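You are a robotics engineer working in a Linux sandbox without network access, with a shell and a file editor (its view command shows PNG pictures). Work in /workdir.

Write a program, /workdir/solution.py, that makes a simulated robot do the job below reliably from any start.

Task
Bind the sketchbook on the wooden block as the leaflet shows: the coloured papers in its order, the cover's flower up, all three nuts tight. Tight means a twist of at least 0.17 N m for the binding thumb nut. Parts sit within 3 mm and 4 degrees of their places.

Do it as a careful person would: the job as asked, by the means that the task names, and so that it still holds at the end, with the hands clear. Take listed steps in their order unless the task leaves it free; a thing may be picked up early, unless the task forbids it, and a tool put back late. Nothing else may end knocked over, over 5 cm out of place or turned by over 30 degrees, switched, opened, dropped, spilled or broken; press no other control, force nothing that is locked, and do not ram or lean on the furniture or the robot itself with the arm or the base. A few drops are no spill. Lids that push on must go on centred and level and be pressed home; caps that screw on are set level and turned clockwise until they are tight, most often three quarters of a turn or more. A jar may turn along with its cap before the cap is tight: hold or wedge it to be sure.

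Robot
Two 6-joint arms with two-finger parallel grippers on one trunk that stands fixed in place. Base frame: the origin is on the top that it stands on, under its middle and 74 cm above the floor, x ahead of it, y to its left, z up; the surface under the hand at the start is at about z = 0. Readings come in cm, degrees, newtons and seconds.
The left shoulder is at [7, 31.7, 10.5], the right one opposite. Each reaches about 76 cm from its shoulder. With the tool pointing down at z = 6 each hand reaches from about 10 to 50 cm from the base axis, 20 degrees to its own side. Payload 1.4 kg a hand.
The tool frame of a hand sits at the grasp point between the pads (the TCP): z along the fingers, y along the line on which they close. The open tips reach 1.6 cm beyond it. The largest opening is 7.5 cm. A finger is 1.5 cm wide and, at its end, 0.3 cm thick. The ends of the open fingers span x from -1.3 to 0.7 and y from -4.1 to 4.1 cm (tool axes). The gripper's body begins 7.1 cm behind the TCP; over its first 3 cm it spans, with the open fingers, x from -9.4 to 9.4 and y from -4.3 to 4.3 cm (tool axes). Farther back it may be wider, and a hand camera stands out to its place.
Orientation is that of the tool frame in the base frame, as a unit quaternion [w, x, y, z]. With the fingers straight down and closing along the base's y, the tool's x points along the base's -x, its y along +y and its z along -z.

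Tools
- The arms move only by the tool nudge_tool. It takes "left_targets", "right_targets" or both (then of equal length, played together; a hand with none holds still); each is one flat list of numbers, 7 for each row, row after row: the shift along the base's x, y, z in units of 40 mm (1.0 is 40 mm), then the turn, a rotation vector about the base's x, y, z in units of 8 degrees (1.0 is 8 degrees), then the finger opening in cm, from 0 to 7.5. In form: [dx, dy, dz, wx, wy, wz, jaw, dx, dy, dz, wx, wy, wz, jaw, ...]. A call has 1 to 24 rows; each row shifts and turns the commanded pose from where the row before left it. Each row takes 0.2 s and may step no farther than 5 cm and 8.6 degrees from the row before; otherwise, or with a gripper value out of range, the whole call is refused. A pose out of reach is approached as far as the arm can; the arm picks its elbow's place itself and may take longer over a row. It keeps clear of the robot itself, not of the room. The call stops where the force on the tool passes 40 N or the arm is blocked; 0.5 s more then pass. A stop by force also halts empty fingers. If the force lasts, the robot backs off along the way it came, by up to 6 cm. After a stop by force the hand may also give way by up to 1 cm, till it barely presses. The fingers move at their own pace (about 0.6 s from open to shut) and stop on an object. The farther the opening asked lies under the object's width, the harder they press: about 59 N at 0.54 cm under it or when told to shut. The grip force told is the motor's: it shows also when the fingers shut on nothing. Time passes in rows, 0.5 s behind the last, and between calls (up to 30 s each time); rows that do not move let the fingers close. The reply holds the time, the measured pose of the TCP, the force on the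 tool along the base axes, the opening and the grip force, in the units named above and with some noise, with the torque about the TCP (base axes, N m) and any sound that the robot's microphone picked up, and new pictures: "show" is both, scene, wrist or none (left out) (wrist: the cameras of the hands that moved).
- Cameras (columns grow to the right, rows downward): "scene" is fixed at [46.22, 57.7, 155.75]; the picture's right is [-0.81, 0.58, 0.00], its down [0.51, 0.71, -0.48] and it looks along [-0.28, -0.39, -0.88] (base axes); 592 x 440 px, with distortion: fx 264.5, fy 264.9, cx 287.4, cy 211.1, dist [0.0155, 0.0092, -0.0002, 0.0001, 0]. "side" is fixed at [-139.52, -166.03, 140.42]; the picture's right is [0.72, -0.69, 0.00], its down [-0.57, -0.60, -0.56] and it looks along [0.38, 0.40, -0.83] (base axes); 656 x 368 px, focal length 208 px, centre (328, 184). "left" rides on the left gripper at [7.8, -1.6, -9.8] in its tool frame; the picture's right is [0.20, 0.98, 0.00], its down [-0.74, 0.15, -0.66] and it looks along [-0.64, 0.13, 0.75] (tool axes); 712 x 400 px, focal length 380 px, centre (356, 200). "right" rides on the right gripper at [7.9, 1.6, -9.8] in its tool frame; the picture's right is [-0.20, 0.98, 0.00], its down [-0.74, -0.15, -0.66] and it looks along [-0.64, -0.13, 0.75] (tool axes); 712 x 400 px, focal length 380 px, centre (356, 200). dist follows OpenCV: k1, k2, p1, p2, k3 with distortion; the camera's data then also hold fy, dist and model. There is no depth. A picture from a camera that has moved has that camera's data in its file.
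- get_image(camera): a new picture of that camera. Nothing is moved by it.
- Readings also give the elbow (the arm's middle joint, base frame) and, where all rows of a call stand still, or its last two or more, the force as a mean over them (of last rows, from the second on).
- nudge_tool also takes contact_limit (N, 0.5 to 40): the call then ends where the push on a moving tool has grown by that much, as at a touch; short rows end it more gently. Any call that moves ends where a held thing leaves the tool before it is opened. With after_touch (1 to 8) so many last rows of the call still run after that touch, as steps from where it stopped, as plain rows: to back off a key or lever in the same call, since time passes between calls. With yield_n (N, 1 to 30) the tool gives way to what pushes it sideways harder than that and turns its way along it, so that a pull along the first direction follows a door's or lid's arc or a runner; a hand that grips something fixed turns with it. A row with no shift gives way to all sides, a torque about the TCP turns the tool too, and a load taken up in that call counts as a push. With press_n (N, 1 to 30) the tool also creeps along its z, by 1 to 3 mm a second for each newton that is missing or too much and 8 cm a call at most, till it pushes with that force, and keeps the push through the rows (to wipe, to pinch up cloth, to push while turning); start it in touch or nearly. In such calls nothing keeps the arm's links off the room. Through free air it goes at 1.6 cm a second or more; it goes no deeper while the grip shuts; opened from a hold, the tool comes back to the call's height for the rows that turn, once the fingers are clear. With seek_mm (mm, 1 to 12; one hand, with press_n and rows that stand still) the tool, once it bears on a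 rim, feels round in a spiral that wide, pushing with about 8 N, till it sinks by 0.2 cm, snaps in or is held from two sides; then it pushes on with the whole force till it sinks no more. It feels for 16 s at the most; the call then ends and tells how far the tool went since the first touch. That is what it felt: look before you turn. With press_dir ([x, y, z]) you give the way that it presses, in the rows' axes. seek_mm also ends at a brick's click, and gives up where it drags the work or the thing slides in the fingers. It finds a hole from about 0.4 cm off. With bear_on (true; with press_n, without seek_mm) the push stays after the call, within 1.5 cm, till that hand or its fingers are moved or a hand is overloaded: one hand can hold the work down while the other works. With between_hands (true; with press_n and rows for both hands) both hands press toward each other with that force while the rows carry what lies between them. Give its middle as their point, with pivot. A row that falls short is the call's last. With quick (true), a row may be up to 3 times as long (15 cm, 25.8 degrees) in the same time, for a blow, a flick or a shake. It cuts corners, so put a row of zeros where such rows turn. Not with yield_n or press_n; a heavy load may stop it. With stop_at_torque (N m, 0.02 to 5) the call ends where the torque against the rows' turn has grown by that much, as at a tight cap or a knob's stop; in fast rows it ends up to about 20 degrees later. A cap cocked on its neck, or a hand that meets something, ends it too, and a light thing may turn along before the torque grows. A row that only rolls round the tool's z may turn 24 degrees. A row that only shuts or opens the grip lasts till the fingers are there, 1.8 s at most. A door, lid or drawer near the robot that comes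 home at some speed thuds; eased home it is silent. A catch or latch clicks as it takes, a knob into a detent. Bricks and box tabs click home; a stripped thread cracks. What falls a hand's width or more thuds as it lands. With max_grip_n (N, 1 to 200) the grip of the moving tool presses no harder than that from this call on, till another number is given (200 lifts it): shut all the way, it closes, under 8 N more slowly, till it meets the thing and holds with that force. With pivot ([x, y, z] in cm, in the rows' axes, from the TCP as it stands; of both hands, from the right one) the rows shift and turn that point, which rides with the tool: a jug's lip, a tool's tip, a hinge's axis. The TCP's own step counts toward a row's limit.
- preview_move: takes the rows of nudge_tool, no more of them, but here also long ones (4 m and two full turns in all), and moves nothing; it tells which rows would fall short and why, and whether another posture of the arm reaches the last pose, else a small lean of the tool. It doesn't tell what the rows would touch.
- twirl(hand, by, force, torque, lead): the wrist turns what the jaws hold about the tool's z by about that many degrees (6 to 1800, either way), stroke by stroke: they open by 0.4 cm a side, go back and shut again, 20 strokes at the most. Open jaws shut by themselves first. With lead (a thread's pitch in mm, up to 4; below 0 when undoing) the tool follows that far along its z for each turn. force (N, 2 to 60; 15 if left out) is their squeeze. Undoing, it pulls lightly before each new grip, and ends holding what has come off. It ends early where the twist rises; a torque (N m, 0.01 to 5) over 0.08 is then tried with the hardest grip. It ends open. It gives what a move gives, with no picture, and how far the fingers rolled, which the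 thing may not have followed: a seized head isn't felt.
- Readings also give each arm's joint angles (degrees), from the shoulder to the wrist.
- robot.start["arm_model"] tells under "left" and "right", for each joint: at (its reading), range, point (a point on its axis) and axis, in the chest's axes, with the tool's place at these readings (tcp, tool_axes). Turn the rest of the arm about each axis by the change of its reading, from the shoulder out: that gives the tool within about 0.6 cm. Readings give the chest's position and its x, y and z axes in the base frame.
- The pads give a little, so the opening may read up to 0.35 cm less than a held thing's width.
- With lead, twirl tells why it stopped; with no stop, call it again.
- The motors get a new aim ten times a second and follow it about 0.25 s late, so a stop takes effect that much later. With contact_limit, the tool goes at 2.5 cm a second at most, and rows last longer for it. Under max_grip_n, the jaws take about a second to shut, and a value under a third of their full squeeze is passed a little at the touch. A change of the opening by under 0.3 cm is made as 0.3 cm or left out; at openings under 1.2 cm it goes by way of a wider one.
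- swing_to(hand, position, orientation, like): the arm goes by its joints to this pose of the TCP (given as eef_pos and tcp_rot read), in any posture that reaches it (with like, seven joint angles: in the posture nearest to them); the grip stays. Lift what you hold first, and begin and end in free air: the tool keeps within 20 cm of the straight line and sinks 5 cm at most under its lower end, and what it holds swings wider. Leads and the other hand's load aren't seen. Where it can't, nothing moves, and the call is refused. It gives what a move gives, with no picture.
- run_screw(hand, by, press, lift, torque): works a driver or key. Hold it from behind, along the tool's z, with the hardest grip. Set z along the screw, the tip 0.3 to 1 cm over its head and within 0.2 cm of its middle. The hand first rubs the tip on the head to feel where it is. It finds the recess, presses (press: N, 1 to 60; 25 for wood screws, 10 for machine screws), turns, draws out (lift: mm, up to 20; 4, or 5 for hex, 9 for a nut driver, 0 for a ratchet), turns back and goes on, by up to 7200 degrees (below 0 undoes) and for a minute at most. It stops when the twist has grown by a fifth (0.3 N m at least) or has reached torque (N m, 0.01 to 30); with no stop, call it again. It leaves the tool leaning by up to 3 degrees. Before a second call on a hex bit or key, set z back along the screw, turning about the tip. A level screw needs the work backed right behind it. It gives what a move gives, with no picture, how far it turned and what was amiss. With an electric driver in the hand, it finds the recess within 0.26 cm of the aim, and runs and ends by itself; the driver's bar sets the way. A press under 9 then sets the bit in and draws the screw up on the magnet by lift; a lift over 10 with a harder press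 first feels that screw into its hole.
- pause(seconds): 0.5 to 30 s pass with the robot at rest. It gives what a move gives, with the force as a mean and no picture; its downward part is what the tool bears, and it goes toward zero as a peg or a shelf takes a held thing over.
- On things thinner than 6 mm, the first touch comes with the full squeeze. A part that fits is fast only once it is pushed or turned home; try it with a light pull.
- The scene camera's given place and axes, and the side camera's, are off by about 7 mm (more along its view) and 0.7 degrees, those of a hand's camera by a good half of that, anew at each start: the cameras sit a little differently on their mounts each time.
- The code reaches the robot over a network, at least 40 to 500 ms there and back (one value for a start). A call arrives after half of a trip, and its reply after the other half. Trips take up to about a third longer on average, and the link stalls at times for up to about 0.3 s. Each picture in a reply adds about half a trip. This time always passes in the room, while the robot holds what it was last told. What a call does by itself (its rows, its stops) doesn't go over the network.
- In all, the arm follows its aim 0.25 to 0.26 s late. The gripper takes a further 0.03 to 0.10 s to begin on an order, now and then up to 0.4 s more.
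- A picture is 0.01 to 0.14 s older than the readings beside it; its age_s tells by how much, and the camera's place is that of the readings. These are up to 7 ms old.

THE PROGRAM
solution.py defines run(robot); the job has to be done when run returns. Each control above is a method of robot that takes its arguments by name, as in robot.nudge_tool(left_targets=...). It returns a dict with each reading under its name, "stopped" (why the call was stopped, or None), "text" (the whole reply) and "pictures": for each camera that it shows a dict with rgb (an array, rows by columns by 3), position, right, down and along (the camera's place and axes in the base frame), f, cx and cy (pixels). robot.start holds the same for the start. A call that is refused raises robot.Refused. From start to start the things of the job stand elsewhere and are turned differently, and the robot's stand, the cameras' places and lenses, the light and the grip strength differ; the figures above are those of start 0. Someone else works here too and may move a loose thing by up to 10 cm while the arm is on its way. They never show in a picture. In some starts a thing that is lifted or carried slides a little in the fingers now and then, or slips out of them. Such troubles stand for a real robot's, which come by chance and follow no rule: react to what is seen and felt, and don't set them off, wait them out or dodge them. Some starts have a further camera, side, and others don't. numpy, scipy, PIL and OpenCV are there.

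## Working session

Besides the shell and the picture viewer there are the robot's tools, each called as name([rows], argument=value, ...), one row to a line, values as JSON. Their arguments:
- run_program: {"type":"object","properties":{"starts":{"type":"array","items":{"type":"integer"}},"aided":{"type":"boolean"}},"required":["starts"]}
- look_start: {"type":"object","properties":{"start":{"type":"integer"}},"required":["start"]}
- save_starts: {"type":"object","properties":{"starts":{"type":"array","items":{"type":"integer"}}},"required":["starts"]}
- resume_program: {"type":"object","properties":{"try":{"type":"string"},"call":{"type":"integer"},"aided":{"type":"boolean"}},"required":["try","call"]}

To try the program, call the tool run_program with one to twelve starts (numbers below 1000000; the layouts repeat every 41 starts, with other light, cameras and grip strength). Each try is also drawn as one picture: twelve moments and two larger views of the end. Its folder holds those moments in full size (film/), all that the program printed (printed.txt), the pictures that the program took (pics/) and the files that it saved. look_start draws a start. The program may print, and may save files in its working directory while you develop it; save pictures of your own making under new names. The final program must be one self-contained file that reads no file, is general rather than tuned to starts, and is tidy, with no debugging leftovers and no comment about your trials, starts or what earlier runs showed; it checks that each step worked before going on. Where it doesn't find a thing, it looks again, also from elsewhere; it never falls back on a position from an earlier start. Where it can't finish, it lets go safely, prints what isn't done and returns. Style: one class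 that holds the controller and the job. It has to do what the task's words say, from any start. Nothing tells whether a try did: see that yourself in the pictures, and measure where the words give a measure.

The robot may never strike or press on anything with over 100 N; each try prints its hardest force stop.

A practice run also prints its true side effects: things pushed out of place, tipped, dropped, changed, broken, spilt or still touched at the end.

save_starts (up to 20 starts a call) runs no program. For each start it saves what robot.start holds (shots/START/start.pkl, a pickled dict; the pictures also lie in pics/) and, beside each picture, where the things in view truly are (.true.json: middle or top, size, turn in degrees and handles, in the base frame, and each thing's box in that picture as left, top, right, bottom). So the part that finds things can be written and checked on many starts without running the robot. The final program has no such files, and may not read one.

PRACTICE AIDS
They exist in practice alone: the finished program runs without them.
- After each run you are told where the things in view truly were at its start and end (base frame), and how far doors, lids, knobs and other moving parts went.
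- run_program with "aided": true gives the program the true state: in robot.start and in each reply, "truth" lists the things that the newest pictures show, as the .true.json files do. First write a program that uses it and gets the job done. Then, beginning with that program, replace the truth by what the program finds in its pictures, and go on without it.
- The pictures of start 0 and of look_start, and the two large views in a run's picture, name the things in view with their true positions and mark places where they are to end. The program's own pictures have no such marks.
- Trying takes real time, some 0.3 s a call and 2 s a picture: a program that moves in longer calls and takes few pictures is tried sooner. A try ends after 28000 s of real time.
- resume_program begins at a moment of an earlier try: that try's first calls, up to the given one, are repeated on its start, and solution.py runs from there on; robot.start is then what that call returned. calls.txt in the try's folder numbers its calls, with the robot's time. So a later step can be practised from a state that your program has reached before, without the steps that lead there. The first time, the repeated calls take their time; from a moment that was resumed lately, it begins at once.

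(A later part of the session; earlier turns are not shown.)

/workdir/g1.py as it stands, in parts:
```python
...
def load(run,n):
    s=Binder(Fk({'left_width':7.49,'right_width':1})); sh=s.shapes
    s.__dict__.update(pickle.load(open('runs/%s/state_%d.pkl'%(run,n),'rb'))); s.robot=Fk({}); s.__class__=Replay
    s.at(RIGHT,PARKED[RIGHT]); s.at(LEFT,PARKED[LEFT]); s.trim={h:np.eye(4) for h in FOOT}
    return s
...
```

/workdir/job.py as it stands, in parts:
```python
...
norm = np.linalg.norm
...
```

View /workdir/m.png

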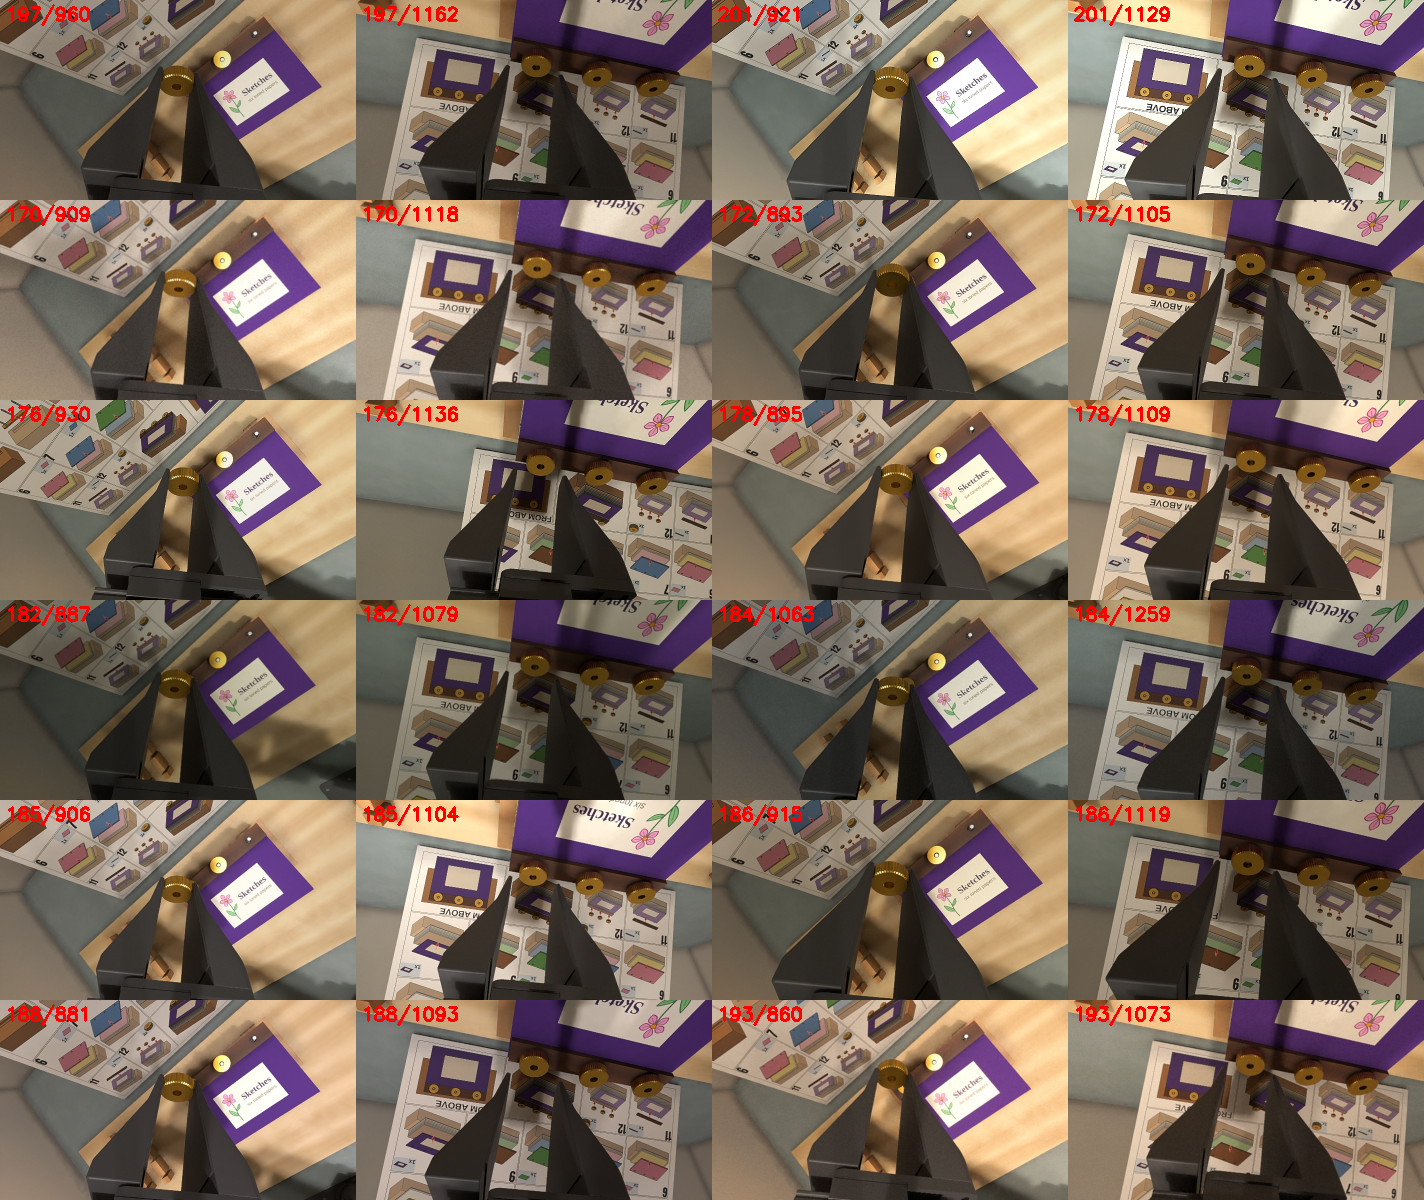

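run_program(starts=[165,166,167,169,173,174,177,181,183,187,190,191])

```text
start 165: the program ran to its end; ended at 1617 s after 1108 calls; force stops 0; side effects: none; picture: runs/042_start165/film.png
truly, at the start (base frame, cm): post bar middle [20.2, 69.0, 3.5], turned 166.0 degrees; back cover middle [37.8, 8.5, 6.8], turned 90.0 degrees; white paper block middle [41.8, 59.5, 6.8], turned 90.0 degrees; yellow paper block middle [45.8, 8.5, 6.8], turned 90.0 degrees; pink paper block middle [45.8, 59.5, 6.8], turned 90.0 degrees; blue paper block middle [33.8, 8.5, 6.8], turned 90.0 degrees; green paper block middle [37.8, 59.5, 6.8], turned 90.0 degrees; brown paper block middle [41.8, 8.5, 6.8], turned 90.0 degrees; front cover middle [33.8, 59.5, 6.8], turned 90.0 degrees; spine strip middle [25.5, 7.0, 2.2], turned -90.0 degrees; binding thumb nut middle [26.2, 50.6, 1.5], turned 126.0 degrees; yellow t-shirt middle [43.7, -21.0, 2.2], its own corners (two of the hem, then the upper outer ends) [[38.7, -23.3, 0.3], [44.1, -20.4, 0.2], [46.9, -27.2, 0.1], [39.3, -9.5, 0.1]], the middle of its top edge [48.2, -17.5, 0.2], 22% lying open; bookbinding board middle [35.0, 34.0, 2.0], turned -90.0 degrees; binding block middle [41.0, 34.0, 3.4], turned -90.0 degrees
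truly, at the end (base frame, cm): back cover middle [38.9, 33.8, 6.1], turned 90.0 degrees; white paper block middle [38.9, 33.9, 6.4], turned -90.0 degrees; pink paper block middle [38.9, 33.9, 7.4], turned -91.0 degrees; blue paper block middle [38.9, 33.9, 7.9], turned 89.0 degrees; green paper block middle [38.9, 33.9, 8.3], turned -91.0 degrees; front cover middle [39.0, 33.9, 9.2], turned -91.0 degrees; spine strip middle [43.8, 34.0, 9.6], turned 89.0 degrees; binding thumb nut middle [43.8, 39.1, 10.4], turned -62.0 degrees; binding thumb nut middle [43.8, 33.9, 10.4], turned 41.0 degrees; binding thumb nut middle [43.7, 28.7, 10.4], turned -82.0 degrees; yellow t-shirt middle [43.7, -21.0, 2.2], its own corners (two of the hem, then the upper outer ends) [[38.7, -23.3, 0.3], [44.1, -20.4, 0.2], [46.9, -27.2, 0.1], [39.3, -9.5, 0.1]], the middle of its top edge [48.2, -17.5, 0.2], 22% lying open; bookbinding board middle [35.0, 34.0, 2.0], turned -90.0 degrees; binding block middle [41.0, 34.0, 3.4], turned -90.0 degrees

start 166: the program ran to its end; ended at 2198 s after 1117 calls; force stops 1, the hardest at 42 N; side effects: none; picture: runs/042_start166/film.png
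truly, at the start (base frame, cm): post bar middle [22.2, 66.4, 3.5], turned -132.0 degrees; back cover middle [37.8, 8.5, 6.8], turned 90.0 degrees; white paper block middle [41.8, 59.5, 6.8], turned 90.0 degrees; yellow paper block middle [45.8, 8.5, 6.8], turned 90.0 degrees; pink paper block middle [45.8, 59.5, 6.8], turned 90.0 degrees; blue paper block middle [33.8, 8.5, 6.8], turned 90.0 degrees; green paper block middle [37.8, 59.5, 6.8], turned 90.0 degrees; brown paper block middle [41.8, 8.5, 6.8], turned 90.0 degrees; front cover middle [33.8, 59.5, 6.8], turned 90.0 degrees; spine strip middle [25.5, 7.0, 2.2], turned -90.0 degrees; yellow t-shirt middle [43.7, -21.0, 2.2], its own corners (two of the hem, then the upper outer ends) [[38.7, -23.3, 0.3], [44.1, -20.4, 0.2], [46.9, -27.2, 0.1], [39.3, -9.5, 0.1]], the middle of its top edge [48.2, -17.5, 0.2], 22% lying open; bookbinding board middle [35.0, 34.0, 2.0], turned -90.0 degrees; binding block middle [41.0, 34.0, 3.4], turned -90.0 degrees
truly, at the end (base frame, cm): post bar middle [44.6, 33.7, 8.1], turned 90.0 degrees; white paper block middle [39.7, 33.7, 6.4], turned -90.0 degrees; yellow paper block middle [39.7, 33.7, 6.9], turned 90.0 degrees; pink paper block middle [39.7, 33.7, 7.3], turned -89.0 degrees; blue paper block middle [39.7, 33.7, 7.8], turned 91.0 degrees; green paper block middle [39.7, 33.7, 8.3], turned -89.0 degrees; front cover middle [39.7, 33.8, 9.2], turned -90.0 degrees; spine strip middle [44.6, 33.8, 9.6], turned 90.0 degrees; binding thumb nut middle [44.6, 38.9, 10.4], turned 137.0 degrees; binding thumb nut middle [44.6, 33.7, 10.4], turned -137.0 degrees; binding thumb nut middle [44.6, 28.5, 10.4], turned -166.0 degrees; yellow t-shirt middle [43.7, -21.0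, 2.2], its own corners (two of the hem, then the upper outer ends) [[38.7, -23.3, 0.3], [44.1, -20.4, 0.2], [46.9, -27.2, 0.1], [39.3, -9.5, 0.1]], the middle of its top edge [48.2, -17.5, 0.2], 22% lying open; bookbinding board middle [35.9, 33.6, 2.0], turned -89.0 degrees; binding block middle [41.9, 33.7, 3.4], turned -89.0 degrees
Trouble: the pink paper could not be lined up.
Trouble: the right arm was stopped: stopped in row 5 (right hand): the force on the tool passed its limit at 42 N (the readings are from after the stop); the commanded pose is now the measured one.
Trouble: the blue paper is not where it was.

start 167: the program ran to its end; ended at 1805 s after 1090 calls; force stops 0; side effects: none; picture: runs/042_start167/film.png
truly, at the start (base frame, cm): post bar middle [31.4, 40.9, 3.5], turned 99.0 degrees; back cover middle [37.8, 8.5, 6.8], turned 90.0 degrees; white paper block middle [41.8, 59.5, 6.8], turned 90.0 degrees; yellow paper block middle [45.8, 8.5, 6.8], turned 90.0 degrees; pink paper block middle [45.8, 59.5, 6.8], turned 90.0 degrees; blue paper block middle [33.8, 8.5, 6.8], turned 90.0 degrees; green paper block middle [37.8, 59.5, 6.8], turned 90.0 degrees; brown paper block middle [41.8, 8.5, 6.8], turned 90.0 degrees; front cover middle [33.8, 59.5, 6.8], turned 90.0 degrees; spine strip middle [25.5, 7.0, 2.2], turned -90.0 degrees; binding thumb nut middle [29.9, 26.7, 1.5], turned 178.0 degrees; binding thumb nut middle [23.4, 24.0, 1.5], turned -109.0 degrees; binding thumb nut middle [25.8, 30.0, 1.5], turned 78.0 degrees; yellow t-shirt middle [43.7, -21.0, 2.2], its own corners (two of the hem, then the upper outer ends) [[38.7, -23.3, 0.3], [44.1, -20.4, 0.2], [46.9, -27.2, 0.1], [39.3, -9.5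, 0.1]], the middle of its top edge [48.2, -17.5, 0.2], 22% lying open; bookbinding board middle [35.0, 34.0, 2.0], turned -90.0 degrees; binding block middle [41.0, 34.0, 3.4], turned -90.0 degrees
truly, at the end (base frame, cm): back cover middle [38.9, 34.0, 6.1], turned 90.0 degrees; white paper block middle [38.9, 34.0, 6.4], turned -91.0 degrees; yellow paper block middle [38.9, 34.1, 6.9], turned 89.0 degrees; pink paper block middle [38.9, 34.0, 7.4], turned -91.0 degrees; blue paper block middle [38.9, 34.0, 7.8], turned 89.0 degrees; green paper block middle [38.9, 34.0, 8.3], turned -91.0 degrees; brown paper block middle [38.9, 34.0, 8.8], turned 89.0 degrees; front cover middle [38.9, 34.1, 9.2], turned -91.0 degrees; spine strip middle [43.8, 34.0, 9.6], turned 88.0 degrees; binding thumb nut middle [43.8, 34.0, 10.4], turned 59.0 degrees; binding thumb nut middle [43.8, 39.2, 10.4], turned 122.0 degrees; binding thumb nut middle [43.7, 28.8, 10.4], turned -107.0 degrees; yellow t-shirt middle [43.7, -21.0, 2.2], its own corners (two of the hem, then the upper outer ends) [[38.7, -23.3, 0.3], [44.1, -20.4, 0.2], [46.9, -27.2, 0.1], [39.3, -9.5, 0.1]], the middle of its top edge [48.2, -17.5, 0.2], 22% lying open; bookbinding board middle [35.0, 34.0, 2.0], turned -90.0 degrees; binding block middle [41.0, 34.0, 3.4], turned -90.0 degrees

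start 169: the program ran to its end; ended at 2101 s after 1140 calls; force stops 0; side effects: none; picture: runs/042_start169/film.png
truly, at the start (base frame, cm): post bar middle [18.6, 64.2, 3.3], turned -36.0 degrees; back cover middle [37.8, 8.5, 6.8], turned 90.0 degrees; white paper block middle [41.8, 59.5, 6.8], turned 90.0 degrees; yellow paper block middle [45.8, 8.5, 6.8], turned 90.0 degrees; pink paper block middle [45.8, 59.5, 6.8], turned 90.0 degrees; blue paper block middle [33.8, 8.5, 6.8], turned 90.0 degrees; green paper block middle [37.8, 59.5, 6.8], turned 90.0 degrees; brown paper block middle [41.8, 8.5, 6.8], turned 90.0 degrees; front cover middle [33.8, 59.5, 6.8], turned 90.0 degrees; spine strip middle [25.5, 7.0, 2.2], turned -90.0 degrees; yellow t-shirt middle [43.7, -21.0, 2.2], its own corners (two of the hem, then the upper outer ends) [[38.7, -23.3, 0.3], [44.1, -20.4, 0.2], [46.9, -27.2, 0.1], [39.3, -9.5, 0.1]], the middle of its top edge [48.2, -17.5, 0.2], 22% lying open; bookbinding board middle [35.0, 34.0, 2.0], turned -90.0 degrees; binding block middle [41.0, 34.0, 3.4], turned -90.0 degrees
truly, at the end (base frame, cm): white paper block middle [38.9, 34.0, 6.4], turned -90.0 degrees; green paper block middle [38.9, 34.0, 8.3], turned -91.0 degrees; brown paper block middle [38.9, 34.1, 8.8], turned 89.0 degrees; front cover middle [38.9, 34.1, 9.2], turned -91.0 degrees; spine strip middle [43.7, 34.1, 9.6], turned 89.0 degrees; binding thumb nut middle [43.8, 39.2, 10.4], turned 179.0 degrees; binding thumb nut middle [43.8, 34.0, 10.4], turned 98.0 degrees; binding thumb nut middle [43.7, 28.8, 10.4], turned -93.0 degrees; yellow t-shirt middle [43.7, -21.0, 2.2], its own corners (two of the hem, then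 the upper outer ends) [[38.7, -23.3, 0.3], [44.1, -20.4, 0.2], [46.9, -27.2, 0.1], [39.3, -9.5, 0.1]], the middle of its top edge [48.2, -17.5, 0.2], 22% lying open; bookbinding board middle [35.0, 34.0, 2.0], turned -90.0 degrees; binding block middle [41.0, 34.0, 3.4], turned -90.0 degrees
Trouble: the nut 2 slipped out of the left hand.
Trouble: the nut 2 slipped out of the left hand.

start 173: the program ran to its end; ended at 2197 s after 1192 calls; force stops 0; side effects: none; picture: runs/042_start173/film.png
truly, at the start (base frame, cm): post bar middle [25.1, 68.5, 3.5], turned 92.0 degrees; back cover middle [37.8, 8.5, 6.8], turned 90.0 degrees; white paper block middle [41.8, 59.5, 6.8], turned 90.0 degrees; yellow paper block middle [45.8, 8.5, 6.8], turned 90.0 degrees; pink paper block middle [45.8, 59.5, 6.8], turned 90.0 degrees; blue paper block middle [33.8, 8.5, 6.8], turned 90.0 degrees; green paper block middle [37.8, 59.5, 6.8], turned 90.0 degrees; brown paper block middle [41.8, 8.5, 6.8], turned 90.0 degrees; front cover middle [33.8, 59.5, 6.8], turned 90.0 degrees; spine strip middle [25.5, 7.0, 2.2], turned -90.0 degrees; binding thumb nut middle [20.4, 59.4, 1.5], turned 145.0 degrees; binding thumb nut middle [30.6, 45.0, 1.5], turned 63.0 degrees; yellow t-shirt middle [43.7, -21.0, 2.2], its own corners (two of the hem, then the upper outer ends) [[38.7, -23.3, 0.3], [44.1, -20.4, 0.2], [46.9, -27.2, 0.1], [39.3, -9.5, 0.1]], the middle of its top edge [48.2, -17.5, 0.2], 22% lying open; bookbinding board middle [35.0, 34.0, 2.0], turned -90.0 degrees; binding block middle [41.0, 34.0, 3.4], turned -90.0 degrees
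truly, at the end (base frame, cm): post bar middle [43.8, 33.9, 8.1], turned 89.0 degrees; back cover middle [38.9, 33.8, 6.1], turned 90.0 degrees; white paper block middle [38.9, 33.9, 6.4], turned -90.0 degrees; yellow paper block middle [38.9, 33.9, 6.9], turned 89.0 degrees; pink paper block middle [38.9, 33.9, 7.4], turned -91.0 degrees; blue paper block middle [38.9, 33.9, 7.8], turned 89.0 degrees; green paper block middle [38.9, 33.9, 8.3], turned -91.0 degrees; brown paper block middle [38.9, 33.9, 8.8], turned 89.0 degrees; front cover middle [38.9, 33.9, 9.2], turned -91.0 degrees; spine strip middle [43.7, 33.8, 9.6], turned 89.0 degrees; binding thumb nut middle [43.7, 28.7, 10.4], turned -90.0 degrees; binding thumb nut middle [43.9, 39.1, 10.4], turned -73.0 degrees; binding thumb nut middle [43.8, 33.9, 10.4], turned -1.0 degrees; yellow t-shirt middle [43.7, -21.0, 2.2], its own corners (two of the hem, then the upper outer ends) [[38.7, -23.3, 0.3], [44.1, -20.4, 0.2], [46.9, -27.2, 0.1], [39.3, -9.5, 0.1]], the middle of its top edge [48.2, -17.5, 0.2], 22% lying open; bookbinding board middle [35.0, 34.0, 2.0], turned -90.0 degrees; binding block middle [41.0, 34.0, 3.4], turned -90.0 degrees
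Trouble: the brown paper did not slip into its place.
Trouble: the nut 1 slipped out of the left hand.

start 174: the program ran to its end; ended at 2100 s after 1067 calls; force stops 0; side effects: none; picture: runs/042_start174/film.png
truly, at the start (base frame, cm): post bar middle [27.1, 47.3, 3.5], turned -8.0 degrees; back cover middle [37.8, 13.5, 6.8], turned 90.0 degrees; white paper block middle [41.8, 64.5, 6.8], turned 90.0 degrees; yellow paper block middle [45.8, 13.5, 6.8], turned 90.0 degrees; pink paper block middle [45.8, 64.5, 6.8], turned 90.0 degrees; blue paper block middle [33.8, 13.5, 6.8], turned 90.0 degrees; green paper block middle [37.8, 64.5, 6.8], turned 90.0 degrees; brown paper block middle [41.8, 13.5, 6.8], turned 90.0 degrees; front cover middle [33.8, 64.5, 6.8], turned 90.0 degrees; spine strip middle [25.5, 12.0, 2.2], turned -90.0 degrees; binding thumb nut middle [26.8, 63.3, 1.5], turned -127.0 degrees; yellow t-shirt middle [43.7, -16.0, 2.2], its own corners (two of the hem, then the upper outer ends) [[38.7, -18.3, 0.3], [44.1, -15.4, 0.2], [46.9, -22.2, 0.1], [39.3, -4.5, 0.1]], the middle of its top edge [48.2, -12.5, 0.2], 22% lying open; bookbinding board middle [35.0, 39.0, 2.0], turned -90.0 degrees; binding block middle [41.0, 39.0, 3.4], turned -90.0 degrees
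truly, at the end (base frame, cm): back cover middle [38.9, 39.0, 6.1], turned 90.0 degrees; white paper block middle [38.9, 39.0, 6.4], turned -90.0 degrees; yellow paper block middle [38.9, 39.0, 6.9], turned 89.0 degrees; pink paper block middle [38.9, 39.0, 7.4], turned -91.0 degrees; blue paper block middle [38.9, 39.0, 7.8], turned 89.0 degrees; brown paper block middle [38.9, 39.0, 8.8], turned 89.0 degrees; front cover middle [38.9, 39.1, 9.2], turned -91.0 degrees; spine strip middle [43.7, 39.1, 9.6], turned 89.0 degrees; binding thumb nut middle [43.8, 44.2, 10.4], turned 35.0 degrees; binding thumb nut middle [43.7, 39.0, 10.4], turned 30.0 degrees; binding thumb nut middle [43.7, 33.8, 10.4], turned -115.0 degrees; yellow t-shirt middle [43.7, -16.0, 2.2], its own corners (two of the hem, then the upper outer ends) [[38.7, -18.3, 0.3], [44.1, -15.4, 0.2], [46.9, -22.2, 0.1], [39.3, -4.5, 0.1]], the middle of its top edge [48.2, -12.5, 0.2], 22% lying open; bookbinding board middle [35.0, 39.0, 2.0], turned -90.0 degrees; binding block middle [41.0, 39.0, 3.4], turned -90.0 degrees

start 177: the program ran to its end; ended at 1751 s after 1126 calls; force stops 0; side effects: none; picture: runs/042_start177/film.png
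truly, at the start (base frame, cm): post bar middle [44.5, 43.9, 3.5], turned -95.0 degrees; back cover middle [32.8, 8.5, 6.8], turned 90.0 degrees; white paper block middle [36.8, 59.5, 6.8], turned 90.0 degrees; yellow paper block middle [40.8, 8.5, 6.8], turned 90.0 degrees; pink paper block middle [40.8, 59.5, 6.8], turned 90.0 degrees; blue paper block middle [28.8, 8.5, 6.8], turned 90.0 degrees; green paper block middle [32.8, 59.5, 6.8], turned 90.0 degrees; brown paper block middle [36.8, 8.5, 6.8], turned 90.0 degrees; front cover middle [28.8, 59.5, 6.8], turned 90.0 degrees; spine strip middle [20.5, 7.0, 2.2], turned -90.0 degrees; binding thumb nut middle [17.8, 62.7, 1.5], turned -115.0 degrees; binding thumb nut middle [10.6, 42.3, 0.6], turned -60.0 degrees; yellow t-shirt middle [38.7, -21.0, 2.2], its own corners (two of the hem, then the upper outer ends) [[33.7, -23.3, 0.3], [39.1, -20.4, 0.2], [41.9, -27.2, 0.1], [34.3, -9.5, 0.1]], the middle of its top edge [43.2, -17.5, 0.2], 22% lying open; bookbinding board middle [30.0, 34.0, 2.0], turned -90.0 degrees; binding block middle [36.0, 34.0, 3.4], turned -90.0 degrees
truly, at the end (base frame, cm): front cover middle [33.9, 34.1, 9.2], turned -91.0 degrees; spine strip middle [38.7, 34.0, 9.6], turned 88.0 degrees; binding thumb nut middle [38.8, 34.0, 10.4], turned 12.0 degrees; binding thumb nut middle [38.7, 28.8, 10.4], turned -46.0 degrees; binding thumb nut middle [38.8, 39.2, 10.4], turned 94.0 degrees; yellow t-shirt middle [38.7, -21.0, 2.2], its own corners (two of the hem, then the upper outer ends) [[33.7, -23.3, 0.3], [39.1, -20.4, 0.2], [41.9, -27.2, 0.1], [34.3, -9.5, 0.1]], the middle of its top edge [43.2, -17.5, 0.2], 22% lying open; bookbinding board middle [30.0, 34.0, 2.0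], turned -90.0 degrees; binding block middle [36.0, 34.0, 3.4], turned -90.0 degrees; bookbinding leaflet middle [57.0, 34.0, 13.3], turned -90.0 degrees

start 181: the program ran to its end; ended at 1943 s after 1180 calls; force stops 0; side effects: none; picture: runs/042_start181/film.png
truly, at the start (base frame, cm): post bar middle [13.6, 71.6, 3.3], turned -123.0 degrees; back cover middle [32.8, 13.5, 6.8], turned 90.0 degrees; white paper block middle [36.8, 64.5, 6.8], turned 90.0 degrees; yellow paper block middle [40.8, 13.5, 6.8], turned 90.0 degrees; pink paper block middle [40.8, 64.5, 6.8], turned 90.0 degrees; blue paper block middle [28.8, 13.5, 6.8], turned 90.0 degrees; green paper block middle [32.8, 64.5, 6.8], turned 90.0 degrees; brown paper block middle [36.8, 13.5, 6.8], turned 90.0 degrees; front cover middle [28.8, 64.5, 6.8], turned 90.0 degrees; spine strip middle [20.5, 12.0, 2.2], turned -90.0 degrees; binding thumb nut middle [14.0, 52.5, 0.8], turned 169.0 degrees; binding thumb nut middle [24.2, 34.1, 1.5], turned 150.0 degrees; binding block middle [36.0, 39.0, 3.4], turned -90.0 degrees; bookbinding board middle [30.0, 39.0, 2.0], turned -90.0 degrees; yellow t-shirt middle [38.7, -16.0, 2.2], its own corners (two of the hem, then the upper outer ends) [[33.7, -18.3, 0.3], [39.1, -15.4, 0.2], [41.9, -22.2, 0.1], [34.3, -4.5, 0.1]], the middle of its top edge [43.2, -12.5, 0.2], 22% lying open; bookbinding leaflet middle [57.0, 39.0, 13.3], turned -90.0 degrees
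truly, at the end (base frame, cm): back cover middle [33.9, 38.9, 6.1], turned 90.0 degrees; white paper block middle [33.9, 39.0, 6.4], turned -90.0 degrees; yellow paper block middle [33.9, 38.9, 6.9], turned 89.0 degrees; pink paper block middle [33.9, 39.0, 7.4], turned -91.0 degrees; blue paper block middle [33.9, 38.9, 7.8], turned 90.0 degrees; green paper block middle [33.9, 38.9, 8.3], turned -91.0 degrees; brown paper block middle [34.0, 39.0, 8.8], turned 89.0 degrees; front cover middle [34.0, 39.0, 9.2], turned -91.0 degrees; spine strip middle [38.8, 38.9, 9.6], turned 89.0 degrees; binding thumb nut middle [38.7, 33.8, 10.4], turned 90.0 degrees; binding thumb nut middle [38.8, 39.0, 10.4], turned -2.0 degrees; binding thumb nut middle [38.8, 44.2, 10.4], turned -137.0 degrees; bookbinding board middle [30.0, 39.0, 2.0], turned -90.0 degrees; binding block middle [36.0, 39.0, 3.4], turned -90.0 degrees; yellow t-shirt middle [38.7, -16.0, 2.2], its own corners (two of the hem, then the upper outer ends) [[33.7, -18.3, 0.3], [39.1, -15.4, 0.2], [41.9, -22.2, 0.1], [34.3, -4.5, 0.1]], the middle of its top edge [43.2, -12.5, 0.2], 22% lying open; bookbinding leaflet middle [57.0, 39.0, 13.3], turned -90.0 degrees
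Trouble: the yellow paper did not slip into its place.
Trouble: the blue paper did not slip into its place.
Trouble: the strip slipped out of the left hand.

start 183: the program ran to its end; ended at 1912 s after 1089 calls; force stops 0; side effects: none; picture: runs/042_start183/film.png
truly, at the start (base frame, cm): post bar middle [27.7, 51.1, 3.5], turned 110.0 degrees; back cover middle [37.8, 8.5, 6.8], turned 90.0 degrees; white paper block middle [41.8, 59.5, 6.8], turned 90.0 degrees; yellow paper block middle [45.8, 8.5, 6.8], turned 90.0 degrees; pink paper block middle [45.8, 59.5, 6.8], turned 90.0 degrees; blue paper block middle [33.8, 8.5, 6.8], turned 90.0 degrees; green paper block middle [37.8, 59.5, 6.8], turned 90.0 degrees; brown paper block middle [41.8, 8.5, 6.8], turned 90.0 degrees; front cover middle [33.8, 59.5, 6.8], turned 90.0 degrees; spine strip middle [25.5, 7.0, 2.2], turned -90.0 degrees; binding thumb nut middle [29.3, 66.3, 1.5], turned -85.0 degrees; yellow t-shirt middle [43.7, -21.0, 2.2], its own corners (two of the hem, then the upper outer ends) [[38.7, -23.3, 0.3], [44.1, -20.4, 0.2], [46.9, -27.2, 0.1], [39.3, -9.5, 0.1]], the middle of its top edge [48.2, -17.5, 0.2], 22% lying open; bookbinding board middle [35.0, 34.0, 2.0], turned -90.0 degrees; binding block middle [41.0, 34.0, 3.4], turned -90.0 degrees
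truly, at the end (base frame, cm): front cover middle [39.0, 33.9, 9.2], turned -91.0 degrees; spine strip middle [43.8, 33.9, 9.6], turned 89.0 degrees; binding thumb nut middle [43.8, 39.1, 10.4], turned 56.0 degrees; binding thumb nut middle [43.7, 28.7, 10.4], turned 168.0 degrees; binding thumb nut middle [43.8, 33.9, 10.4], turned -80.0 degrees; yellow t-shirt middle [43.7, -21.0, 2.2], its own corners (two of the hem, then the upper outer ends) [[38.7, -23.3, 0.3], [44.1, -20.4, 0.2], [46.9, -27.2, 0.1], [39.3, -9.5, 0.1]], the middle of its top edge [48.2, -17.5, 0.2], 22% lying open; bookbinding board middle [35.0, 34.0, 2.0], turned -90.0 degrees; binding block middle [41.0, 34.0, 3.4], turned -90.0 degrees
Trouble: the strip did not slip into its place.

start 187: the program ran to its end; ended at 1968 s after 1099 calls; force stops 0; side effects: none; picture: runs/042_start187/film.png
truly, at the start (base frame, cm): post bar middle [17.5, 54.4, 3.5], turned -177.0 degrees; back cover middle [32.8, 13.5, 6.8], turned 90.0 degrees; white paper block middle [36.8, 64.5, 6.8], turned 90.0 degrees; yellow paper block middle [40.8, 13.5, 6.8], turned 90.0 degrees; pink paper block middle [40.8, 64.5, 6.8], turned 90.0 degrees; blue paper block middle [28.8, 13.5, 6.8], turned 90.0 degrees; green paper block middle [32.8, 64.5, 6.8], turned 90.0 degrees; brown paper block middle [36.8, 13.5, 6.8], turned 90.0 degrees; front cover middle [28.8, 64.5, 6.8], turned 90.0 degrees; spine strip middle [20.5, 12.0, 2.2], turned -90.0 degrees; binding thumb nut middle [20.7, 32.3, 1.5], turned -64.0 degrees; binding thumb nut middle [26.3, 3.1, 1.5], turned -150.0 degrees; binding block middle [36.0, 39.0, 3.4], turned -90.0 degrees; yellow t-shirt middle [38.7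, -16.0, 2.2], its own corners (two of the hem, then the upper outer ends) [[33.7, -18.3, 0.3], [39.1, -15.4, 0.2], [41.9, -22.2, 0.1], [34.3, -4.5, 0.1]], the middle of its top edge [43.2, -12.5, 0.2], 22% lying open; bookbinding board middle [30.0, 39.0, 2.0], turned -90.0 degrees; bookbinding leaflet middle [56.5, 38.0, 13.3], turned -90.0 degrees
truly, at the end (base frame, cm): post bar middle [38.7, 38.9, 8.1], turned 89.0 degrees; back cover middle [33.9, 38.8, 6.1], turned 90.0 degrees; white paper block middle [33.9, 38.9, 6.4], turned -91.0 degrees; yellow paper block middle [33.9, 38.9, 6.9], turned 89.0 degrees; pink paper block middle [33.9, 38.9, 7.4], turned -91.0 degrees; blue paper block middle [33.9, 38.9, 7.9], turned 89.0 degrees; green paper block middle [33.9, 38.9, 8.3], turned -91.0 degrees; brown paper block middle [33.9, 39.0, 8.8], turned 89.0 degrees; front cover middle [33.9, 39.0, 9.2], turned -91.0 degrees; spine strip middle [38.7, 38.8, 9.6], turned 89.0 degrees; binding thumb nut middle [38.8, 38.9, 10.4], turned 134.0 degrees; binding thumb nut middle [38.8, 44.1, 10.4], turned -82.0 degrees; binding thumb nut middle [38.7, 33.7, 10.4], turned 89.0 degrees; bookbinding board middle [30.0, 39.0, 2.0], turned -90.0 degrees; yellow t-shirt middle [38.7, -16.0, 2.2], its own corners (two of the hem, then the upper outer ends) [[33.7, -18.3, 0.3], [39.1, -15.4, 0.2], [41.9, -22.2, 0.1], [34.3, -4.5, 0.1]], the middle of its top edge [43.2, -12.5, 0.2], 22% lying open; binding block middle [36.0, 39.0, 3.4], turned -90.0 degrees
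Trouble: the nut 3 slipped out of the left hand.

start 190: the program ran to its end; ended at 1793 s after 1101 calls; force stops 0; side effects: none; picture: runs/042_start190/film.png
truly, at the start (base frame, cm): post bar middle [20.3, 64.9, 3.5], turned 158.0 degrees; back cover middle [37.8, 8.5, 6.8], turned 90.0 degrees; white paper block middle [41.8, 59.5, 6.8], turned 90.0 degrees; yellow paper block middle [45.8, 8.5, 6.8], turned 90.0 degrees; pink paper block middle [45.8, 59.5, 6.8], turned 90.0 degrees; blue paper block middle [33.8, 8.5, 6.8], turned 90.0 degrees; green paper block middle [37.8, 59.5, 6.8], turned 90.0 degrees; brown paper block middle [41.8, 8.5, 6.8], turned 90.0 degrees; front cover middle [33.8, 59.5, 6.8], turned 90.0 degrees; spine strip middle [25.5, 7.0, 2.2], turned -90.0 degrees; binding thumb nut middle [25.1, 55.7, 1.5], turned 115.0 degrees; binding thumb nut middle [22.9, 39.7, 1.5], turned 100.0 degrees; binding thumb nut middle [30.3, 24.9, 1.5], turned -111.0 degrees; yellow t-shirt middle [43.7, -21.0, 2.2], its own corners (two of the hem, then the upper outer ends) [[38.7, -23.3, 0.3], [44.1, -20.4, 0.2], [46.9, -27.2, 0.1], [39.3, -9.5, 0.1]], the middle of its top edge [48.2, -17.5, 0.2], 22% lying open; bookbinding board middle [35.0, 34.0, 2.0], turned -90.0 degrees; binding block middle [41.0, 34.0, 3.4], turned -90.0 degrees
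truly, at the end (base frame, cm): back cover middle [38.9, 33.8, 6.1], turned 90.0 degrees; white paper block middle [38.9, 33.9, 6.4], turned -90.0 degrees; yellow paper block middle [38.9, 33.9, 6.9], turned 90.0 degrees; pink paper block middle [38.9, 33.9, 7.4], turned -90.0 degrees; blue paper block middle [38.9, 33.9, 7.8], turned 89.0 degrees; green paper block middle [38.9, 33.9, 8.3], turned -91.0 degrees; brown paper block middle [38.9, 33.9, 8.8], turned 89.0 degrees; front cover middle [38.9, 33.9, 9.2], turned -91.0 degrees; spine strip middle [43.7, 33.9, 9.6], turned 89.0 degrees; binding thumb nut middle [43.8, 33.9, 10.4], turned -85.0 degrees; binding thumb nut middle [43.7, 28.7, 10.4], turned -97.0 degrees; binding thumb nut middle [43.8, 39.1, 10.4], turned 40.0 degrees; yellow t-shirt middle [43.7, -21.0, 2.2], its own corners (two of the hem, then the upper outer ends) [[38.7, -23.3, 0.3], [44.1, -20.4, 0.2], [46.9, -27.2, 0.1], [39.3, -9.5, 0.1]], the middle of its top edge [48.2, -17.5, 0.2], 22% lying open; bookbinding board middle [35.0, 34.0, 2.0], turned -90.0 degrees; binding block middle [41.0, 34.0, 3.4], turned -90.0 degrees

start 191: the program ran to its end; ended at 1829 s after 1148 calls; force stops 0; side effects: none; picture: runs/042_start191/film.png
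truly, at the start (base frame, cm): post bar middle [22.0, 67.6, 3.5], turned -13.0 degrees; back cover middle [37.8, 8.5, 6.8], turned 90.0 degrees; white paper block middle [41.8, 59.5, 6.8], turned 90.0 degrees; yellow paper block middle [45.8, 8.5, 6.8], turned 90.0 degrees; pink paper block middle [45.8, 59.5, 6.8], turned 90.0 degrees; blue paper block middle [33.8, 8.5, 6.8], turned 90.0 degrees; green paper block middle [37.8, 59.5, 6.8], turned 90.0 degrees; brown paper block middle [41.8, 8.5, 6.8], turned 90.0 degrees; front cover middle [33.8, 59.5, 6.8], turned 90.0 degrees; spine strip middle [25.5, 7.0, 2.2], turned -90.0 degrees; yellow t-shirt middle [43.7, -21.0, 2.2], its own corners (two of the hem, then the upper outer ends) [[38.7, -23.3, 0.3], [44.1, -20.4, 0.2], [46.9, -27.2, 0.1], [39.3, -9.5, 0.1]], the middle of its top edge [48.2, -17.5, 0.2], 22% lying open; bookbinding board middle [35.0, 34.0, 2.0], turned -90.0 degrees; binding block middle [41.0, 34.0, 3.4], turned -90.0 degrees
truly, at the end (base frame, cm): front cover middle [38.9, 33.9, 9.2], turned -91.0 degrees; spine strip middle [43.7, 34.0, 9.6], turned 89.0 degrees; binding thumb nut middle [43.7, 28.7, 10.4], turned 135.0 degrees; binding thumb nut middle [43.8, 33.9, 10.4], turned -46.0 degrees; binding thumb nut middle [43.8, 39.1, 10.4], turned 165.0 degrees; yellow t-shirt middle [43.7, -21.0, 2.2], its own corners (two of the hem, then the upper outer ends) [[38.7, -23.3, 0.3], [44.1, -20.4, 0.2], [46.9, -27.2, 0.1], [39.3, -9.5, 0.1]], the middle of its top edge [48.2, -17.5, 0.2], 22% lying open; bookbinding board middle [35.0, 34.0, 2.0], turned -90.0 degrees; binding block middle [41.0, 33.9, 3.4], turned -90.0 degrees
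Trouble: the pink paper slipped out of the left hand.
Trouble: the left hand did not get the pink paper.
```

```bash
cd /workdir && python3 - <<'E'
import glob,os,json,cv2,numpy as np
def pics(r): return sorted(glob.glob('runs/%s/pics/*_left.png'%r),key=lambda f:int(os.path.basename(f).split('_')[0]))
def num(f): return os.path.basename(f).split('_')[0]
ims=[]
for n in (165,166,167,169,173,174,177,181,183,187,190,191):
    fs=pics('042_start%d'%n)
    high=[f for f in fs if 34<json.load(open(f[:-3]+'json'))['position'][2]<42][-1]
    for f in (high,fs[-1]):
        im=cv2.resize(cv2.imread(f),(356,200),interpolation=cv2.INTER_AREA); cv2.putText(im,'%d/%s'%(n,num(f)),(5,20),0,.6,(0,0,255),2); ims.append(im)
cv2.imwrite('m1.png',np.vstack([np.hstack(ims[i:i+4]) for i in range(0,24,4)]))
# order: the watch view at the start of each threading shows the stack's top so far
rows=[]
for r in ['041_start%d'%n for n in (201,170,172,176,185)]+['042_start%d'%n for n in (165,166,169,177,183,191)]:
    fs=pics(r); P=np.array([json.load(open(f[:-3]+'json'))['position'] for f in fs])
    ref=P[[k for k in range(len(fs)) if 34<P[k,2]<42][-1]]; at=np.linalg.norm(P-ref,axis=1)<2.5
    ends=[k for k in range(len(fs)-1) if at[k] and not at[k+1] and at[k-3:k].all()]
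    t=[]
    for k in ends[:12]:
        im=cv2.resize(cv2.imread(fs[k])[20:320,330:680],(105,90),interpolation=cv2.INTER_AREA); t.append(im)
    t+=[t[0]*0]*(12-len(t)); lab=np.zeros((90,60,3),np.uint8); cv2.putText(lab,r[-3:],(3,50),0,.7,(255,255,255),2); rows.append(np.hstack([lab]+t))
cv2.imwrite('m2.png',np.vstack(rows))
E
grep -n -i "stop" runs/042_start166/calls.txt | head; cmp job.py solution.py && cmp solution.py runs/042_start166/solution.py && echo same
```

```text
same
```

View /workdir/m1.png

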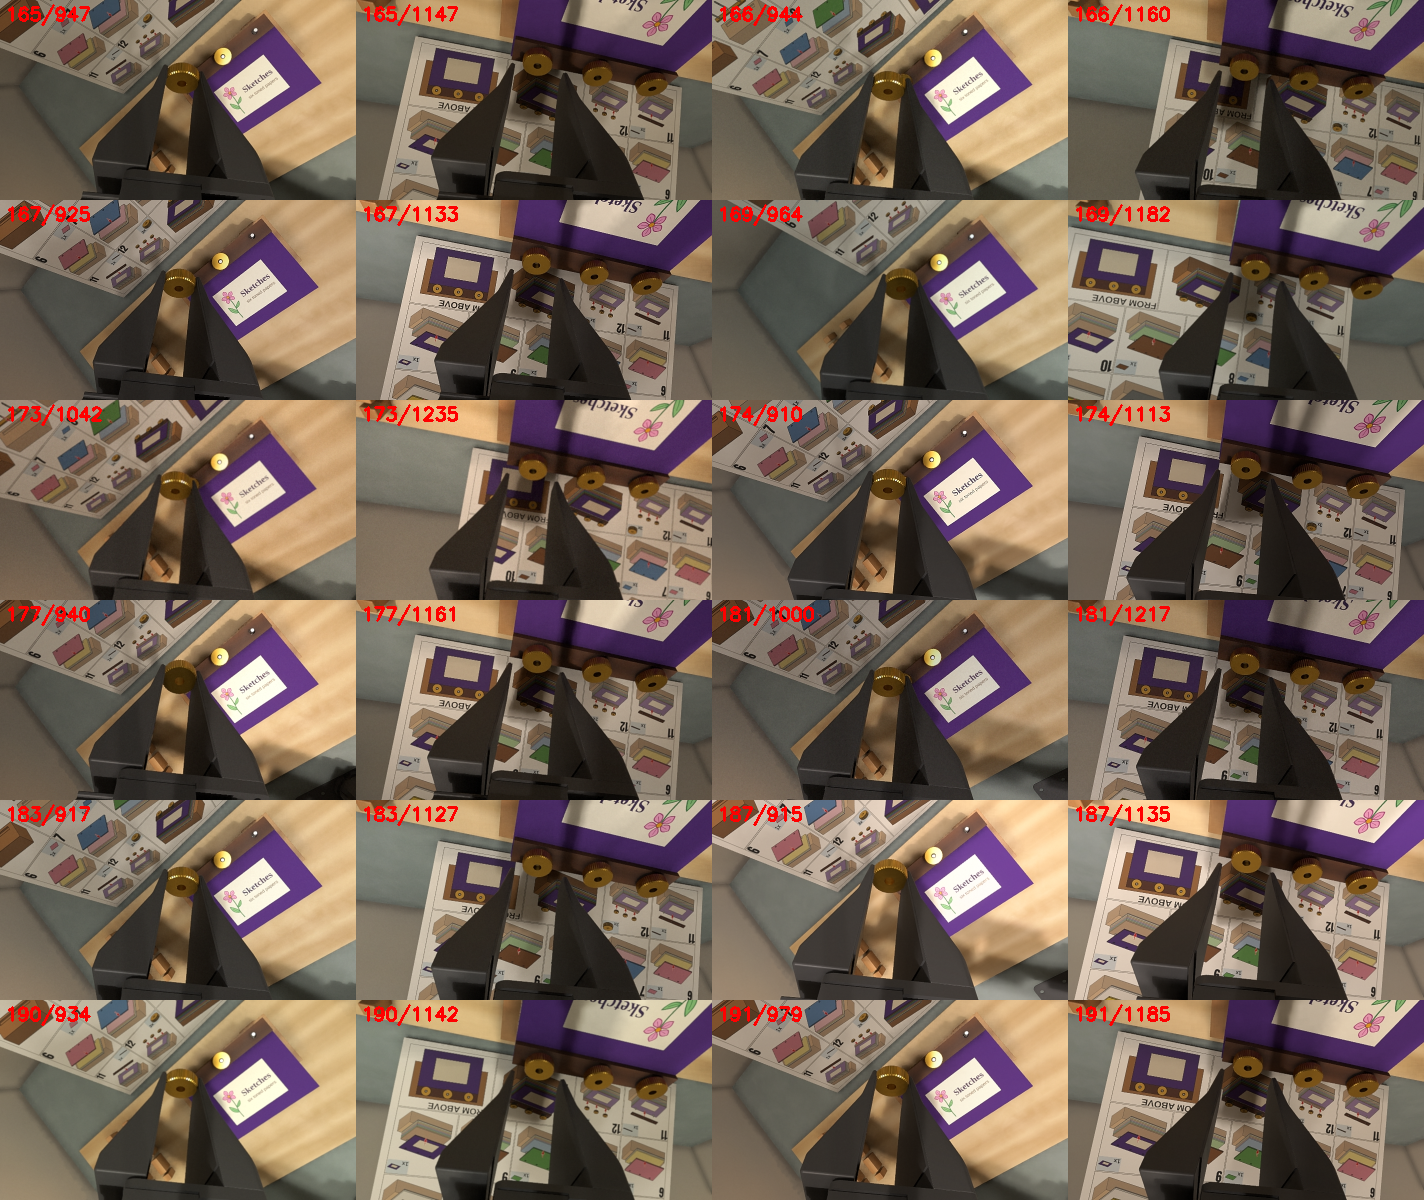

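View /workdir/m2.png

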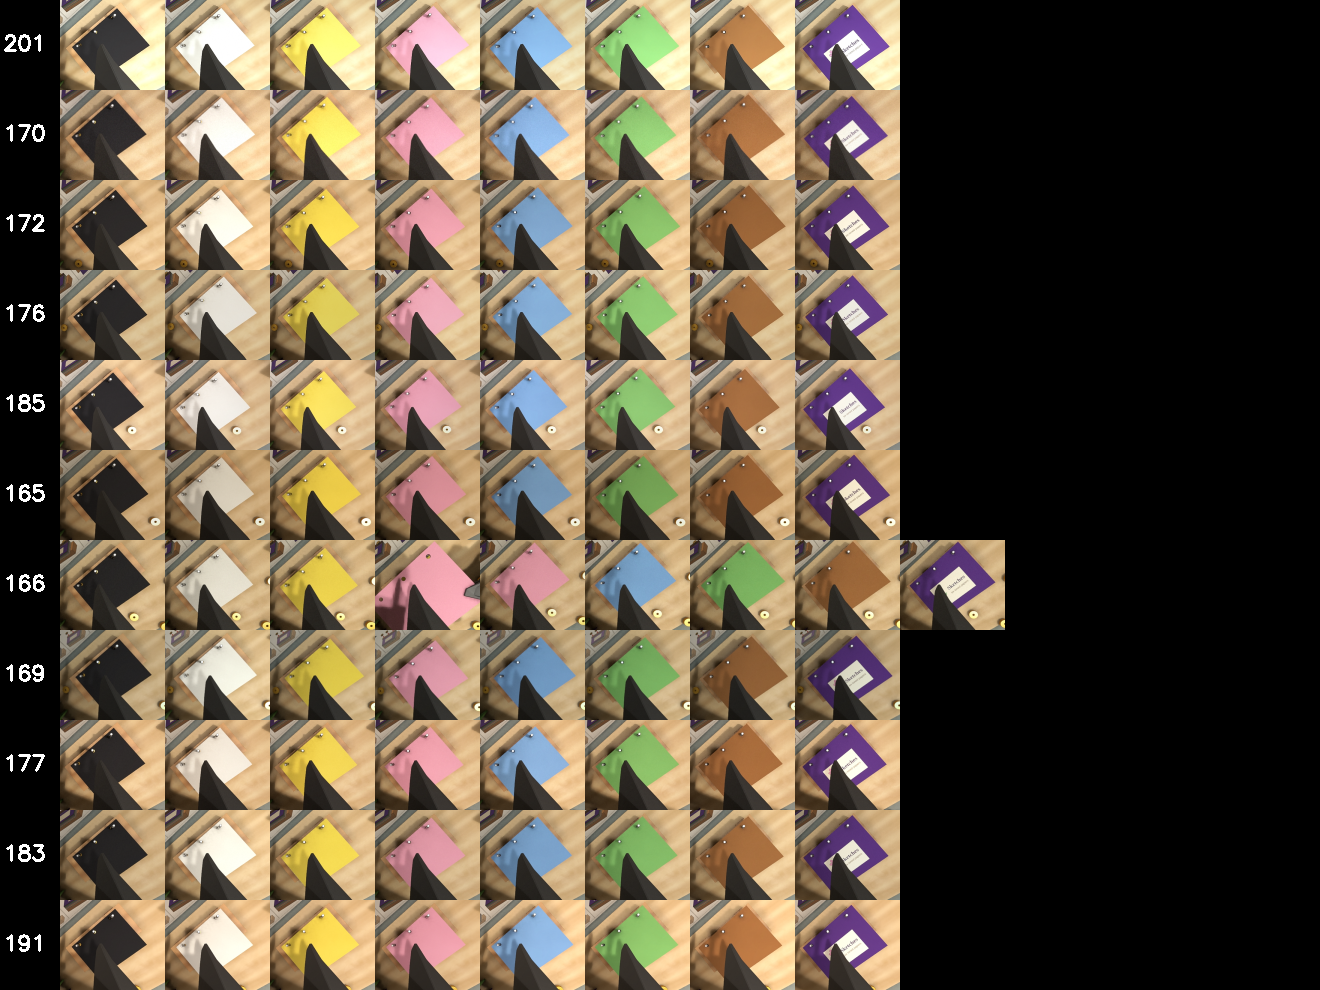

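```bash
cd /workdir && python3 - <<'E'
import glob,os,json,cv2,numpy as np
fs=sorted(glob.glob('runs/042_start166/pics/*_left.png'),key=lambda f:int(os.path.basename(f).split('_')[0]))
P=np.array([json.load(open(f[:-3]+'json'))['position'] for f in fs]); ref=P[[k for k in range(len(fs)) if 34<P[k,2]<42][-1]]; at=np.linalg.norm(P-ref,axis=1)<2.5
ends=[k for k in range(len(fs)-1) if at[k] and not at[k+1] and at[k-3:k].all()]
ks=list(range(ends[3]-4,ends[4]+1))[-30:]; ims=[]
for k in ks:
    im=cv2.resize(cv2.imread(fs[k]),(285,160),interpolation=cv2.INTER_AREA); cv2.putText(im,os.path.basename(fs[k]).split('_')[0],(5,20),0,.6,(0,0,255),2); ims.append(im)
ims+=[ims[0]*0]*(-len(ims)%5); cv2.imwrite('m.png',np.vstack([np.hstack(ims[i:i+5]) for i in range(0,len(ims),5)]))
E
grep -c "slipped out" runs/04[12]_start*/printed.txt | grep -v ":0"; grep -c "^class \|^def run" solution.py; grep -n "^import\|^from" solution.py
```

```text
runs/041_start184/printed.txt:2
runs/042_start169/printed.txt:2
runs/042_start173/printed.txt:1
runs/042_start181/printed.txt:1
runs/042_start187/printed.txt:1
runs/042_start191/printed.txt:1
2
6:import re
7:from collections import Counter
8:from contextlib import suppress
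9:from functools import partial
10:from itertools import compress, product
11:from types import SimpleNamespace
13:import cv2
14:import numpy as np
15:from scipy.optimize import least_squares, linear_sum_assignment
16:from scipy.spatial.distance import cdist
17:from scipy.spatial.transform import Rotation
```

View /workdir/m.png

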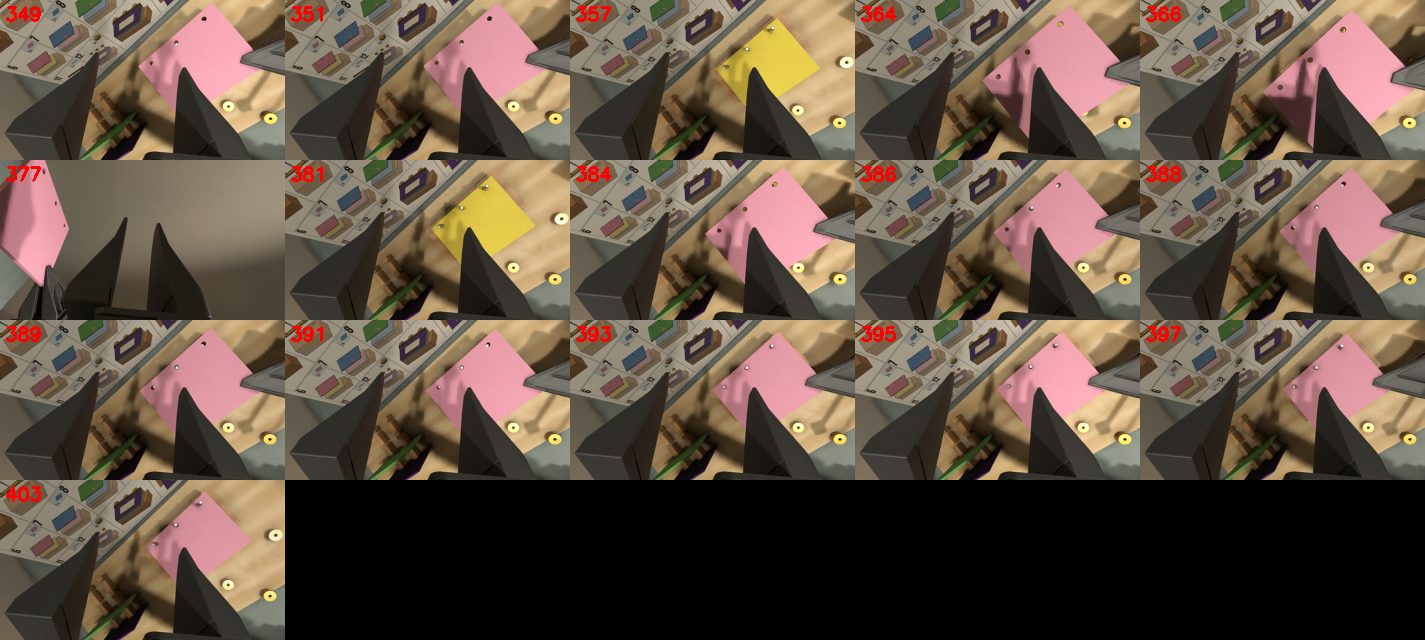

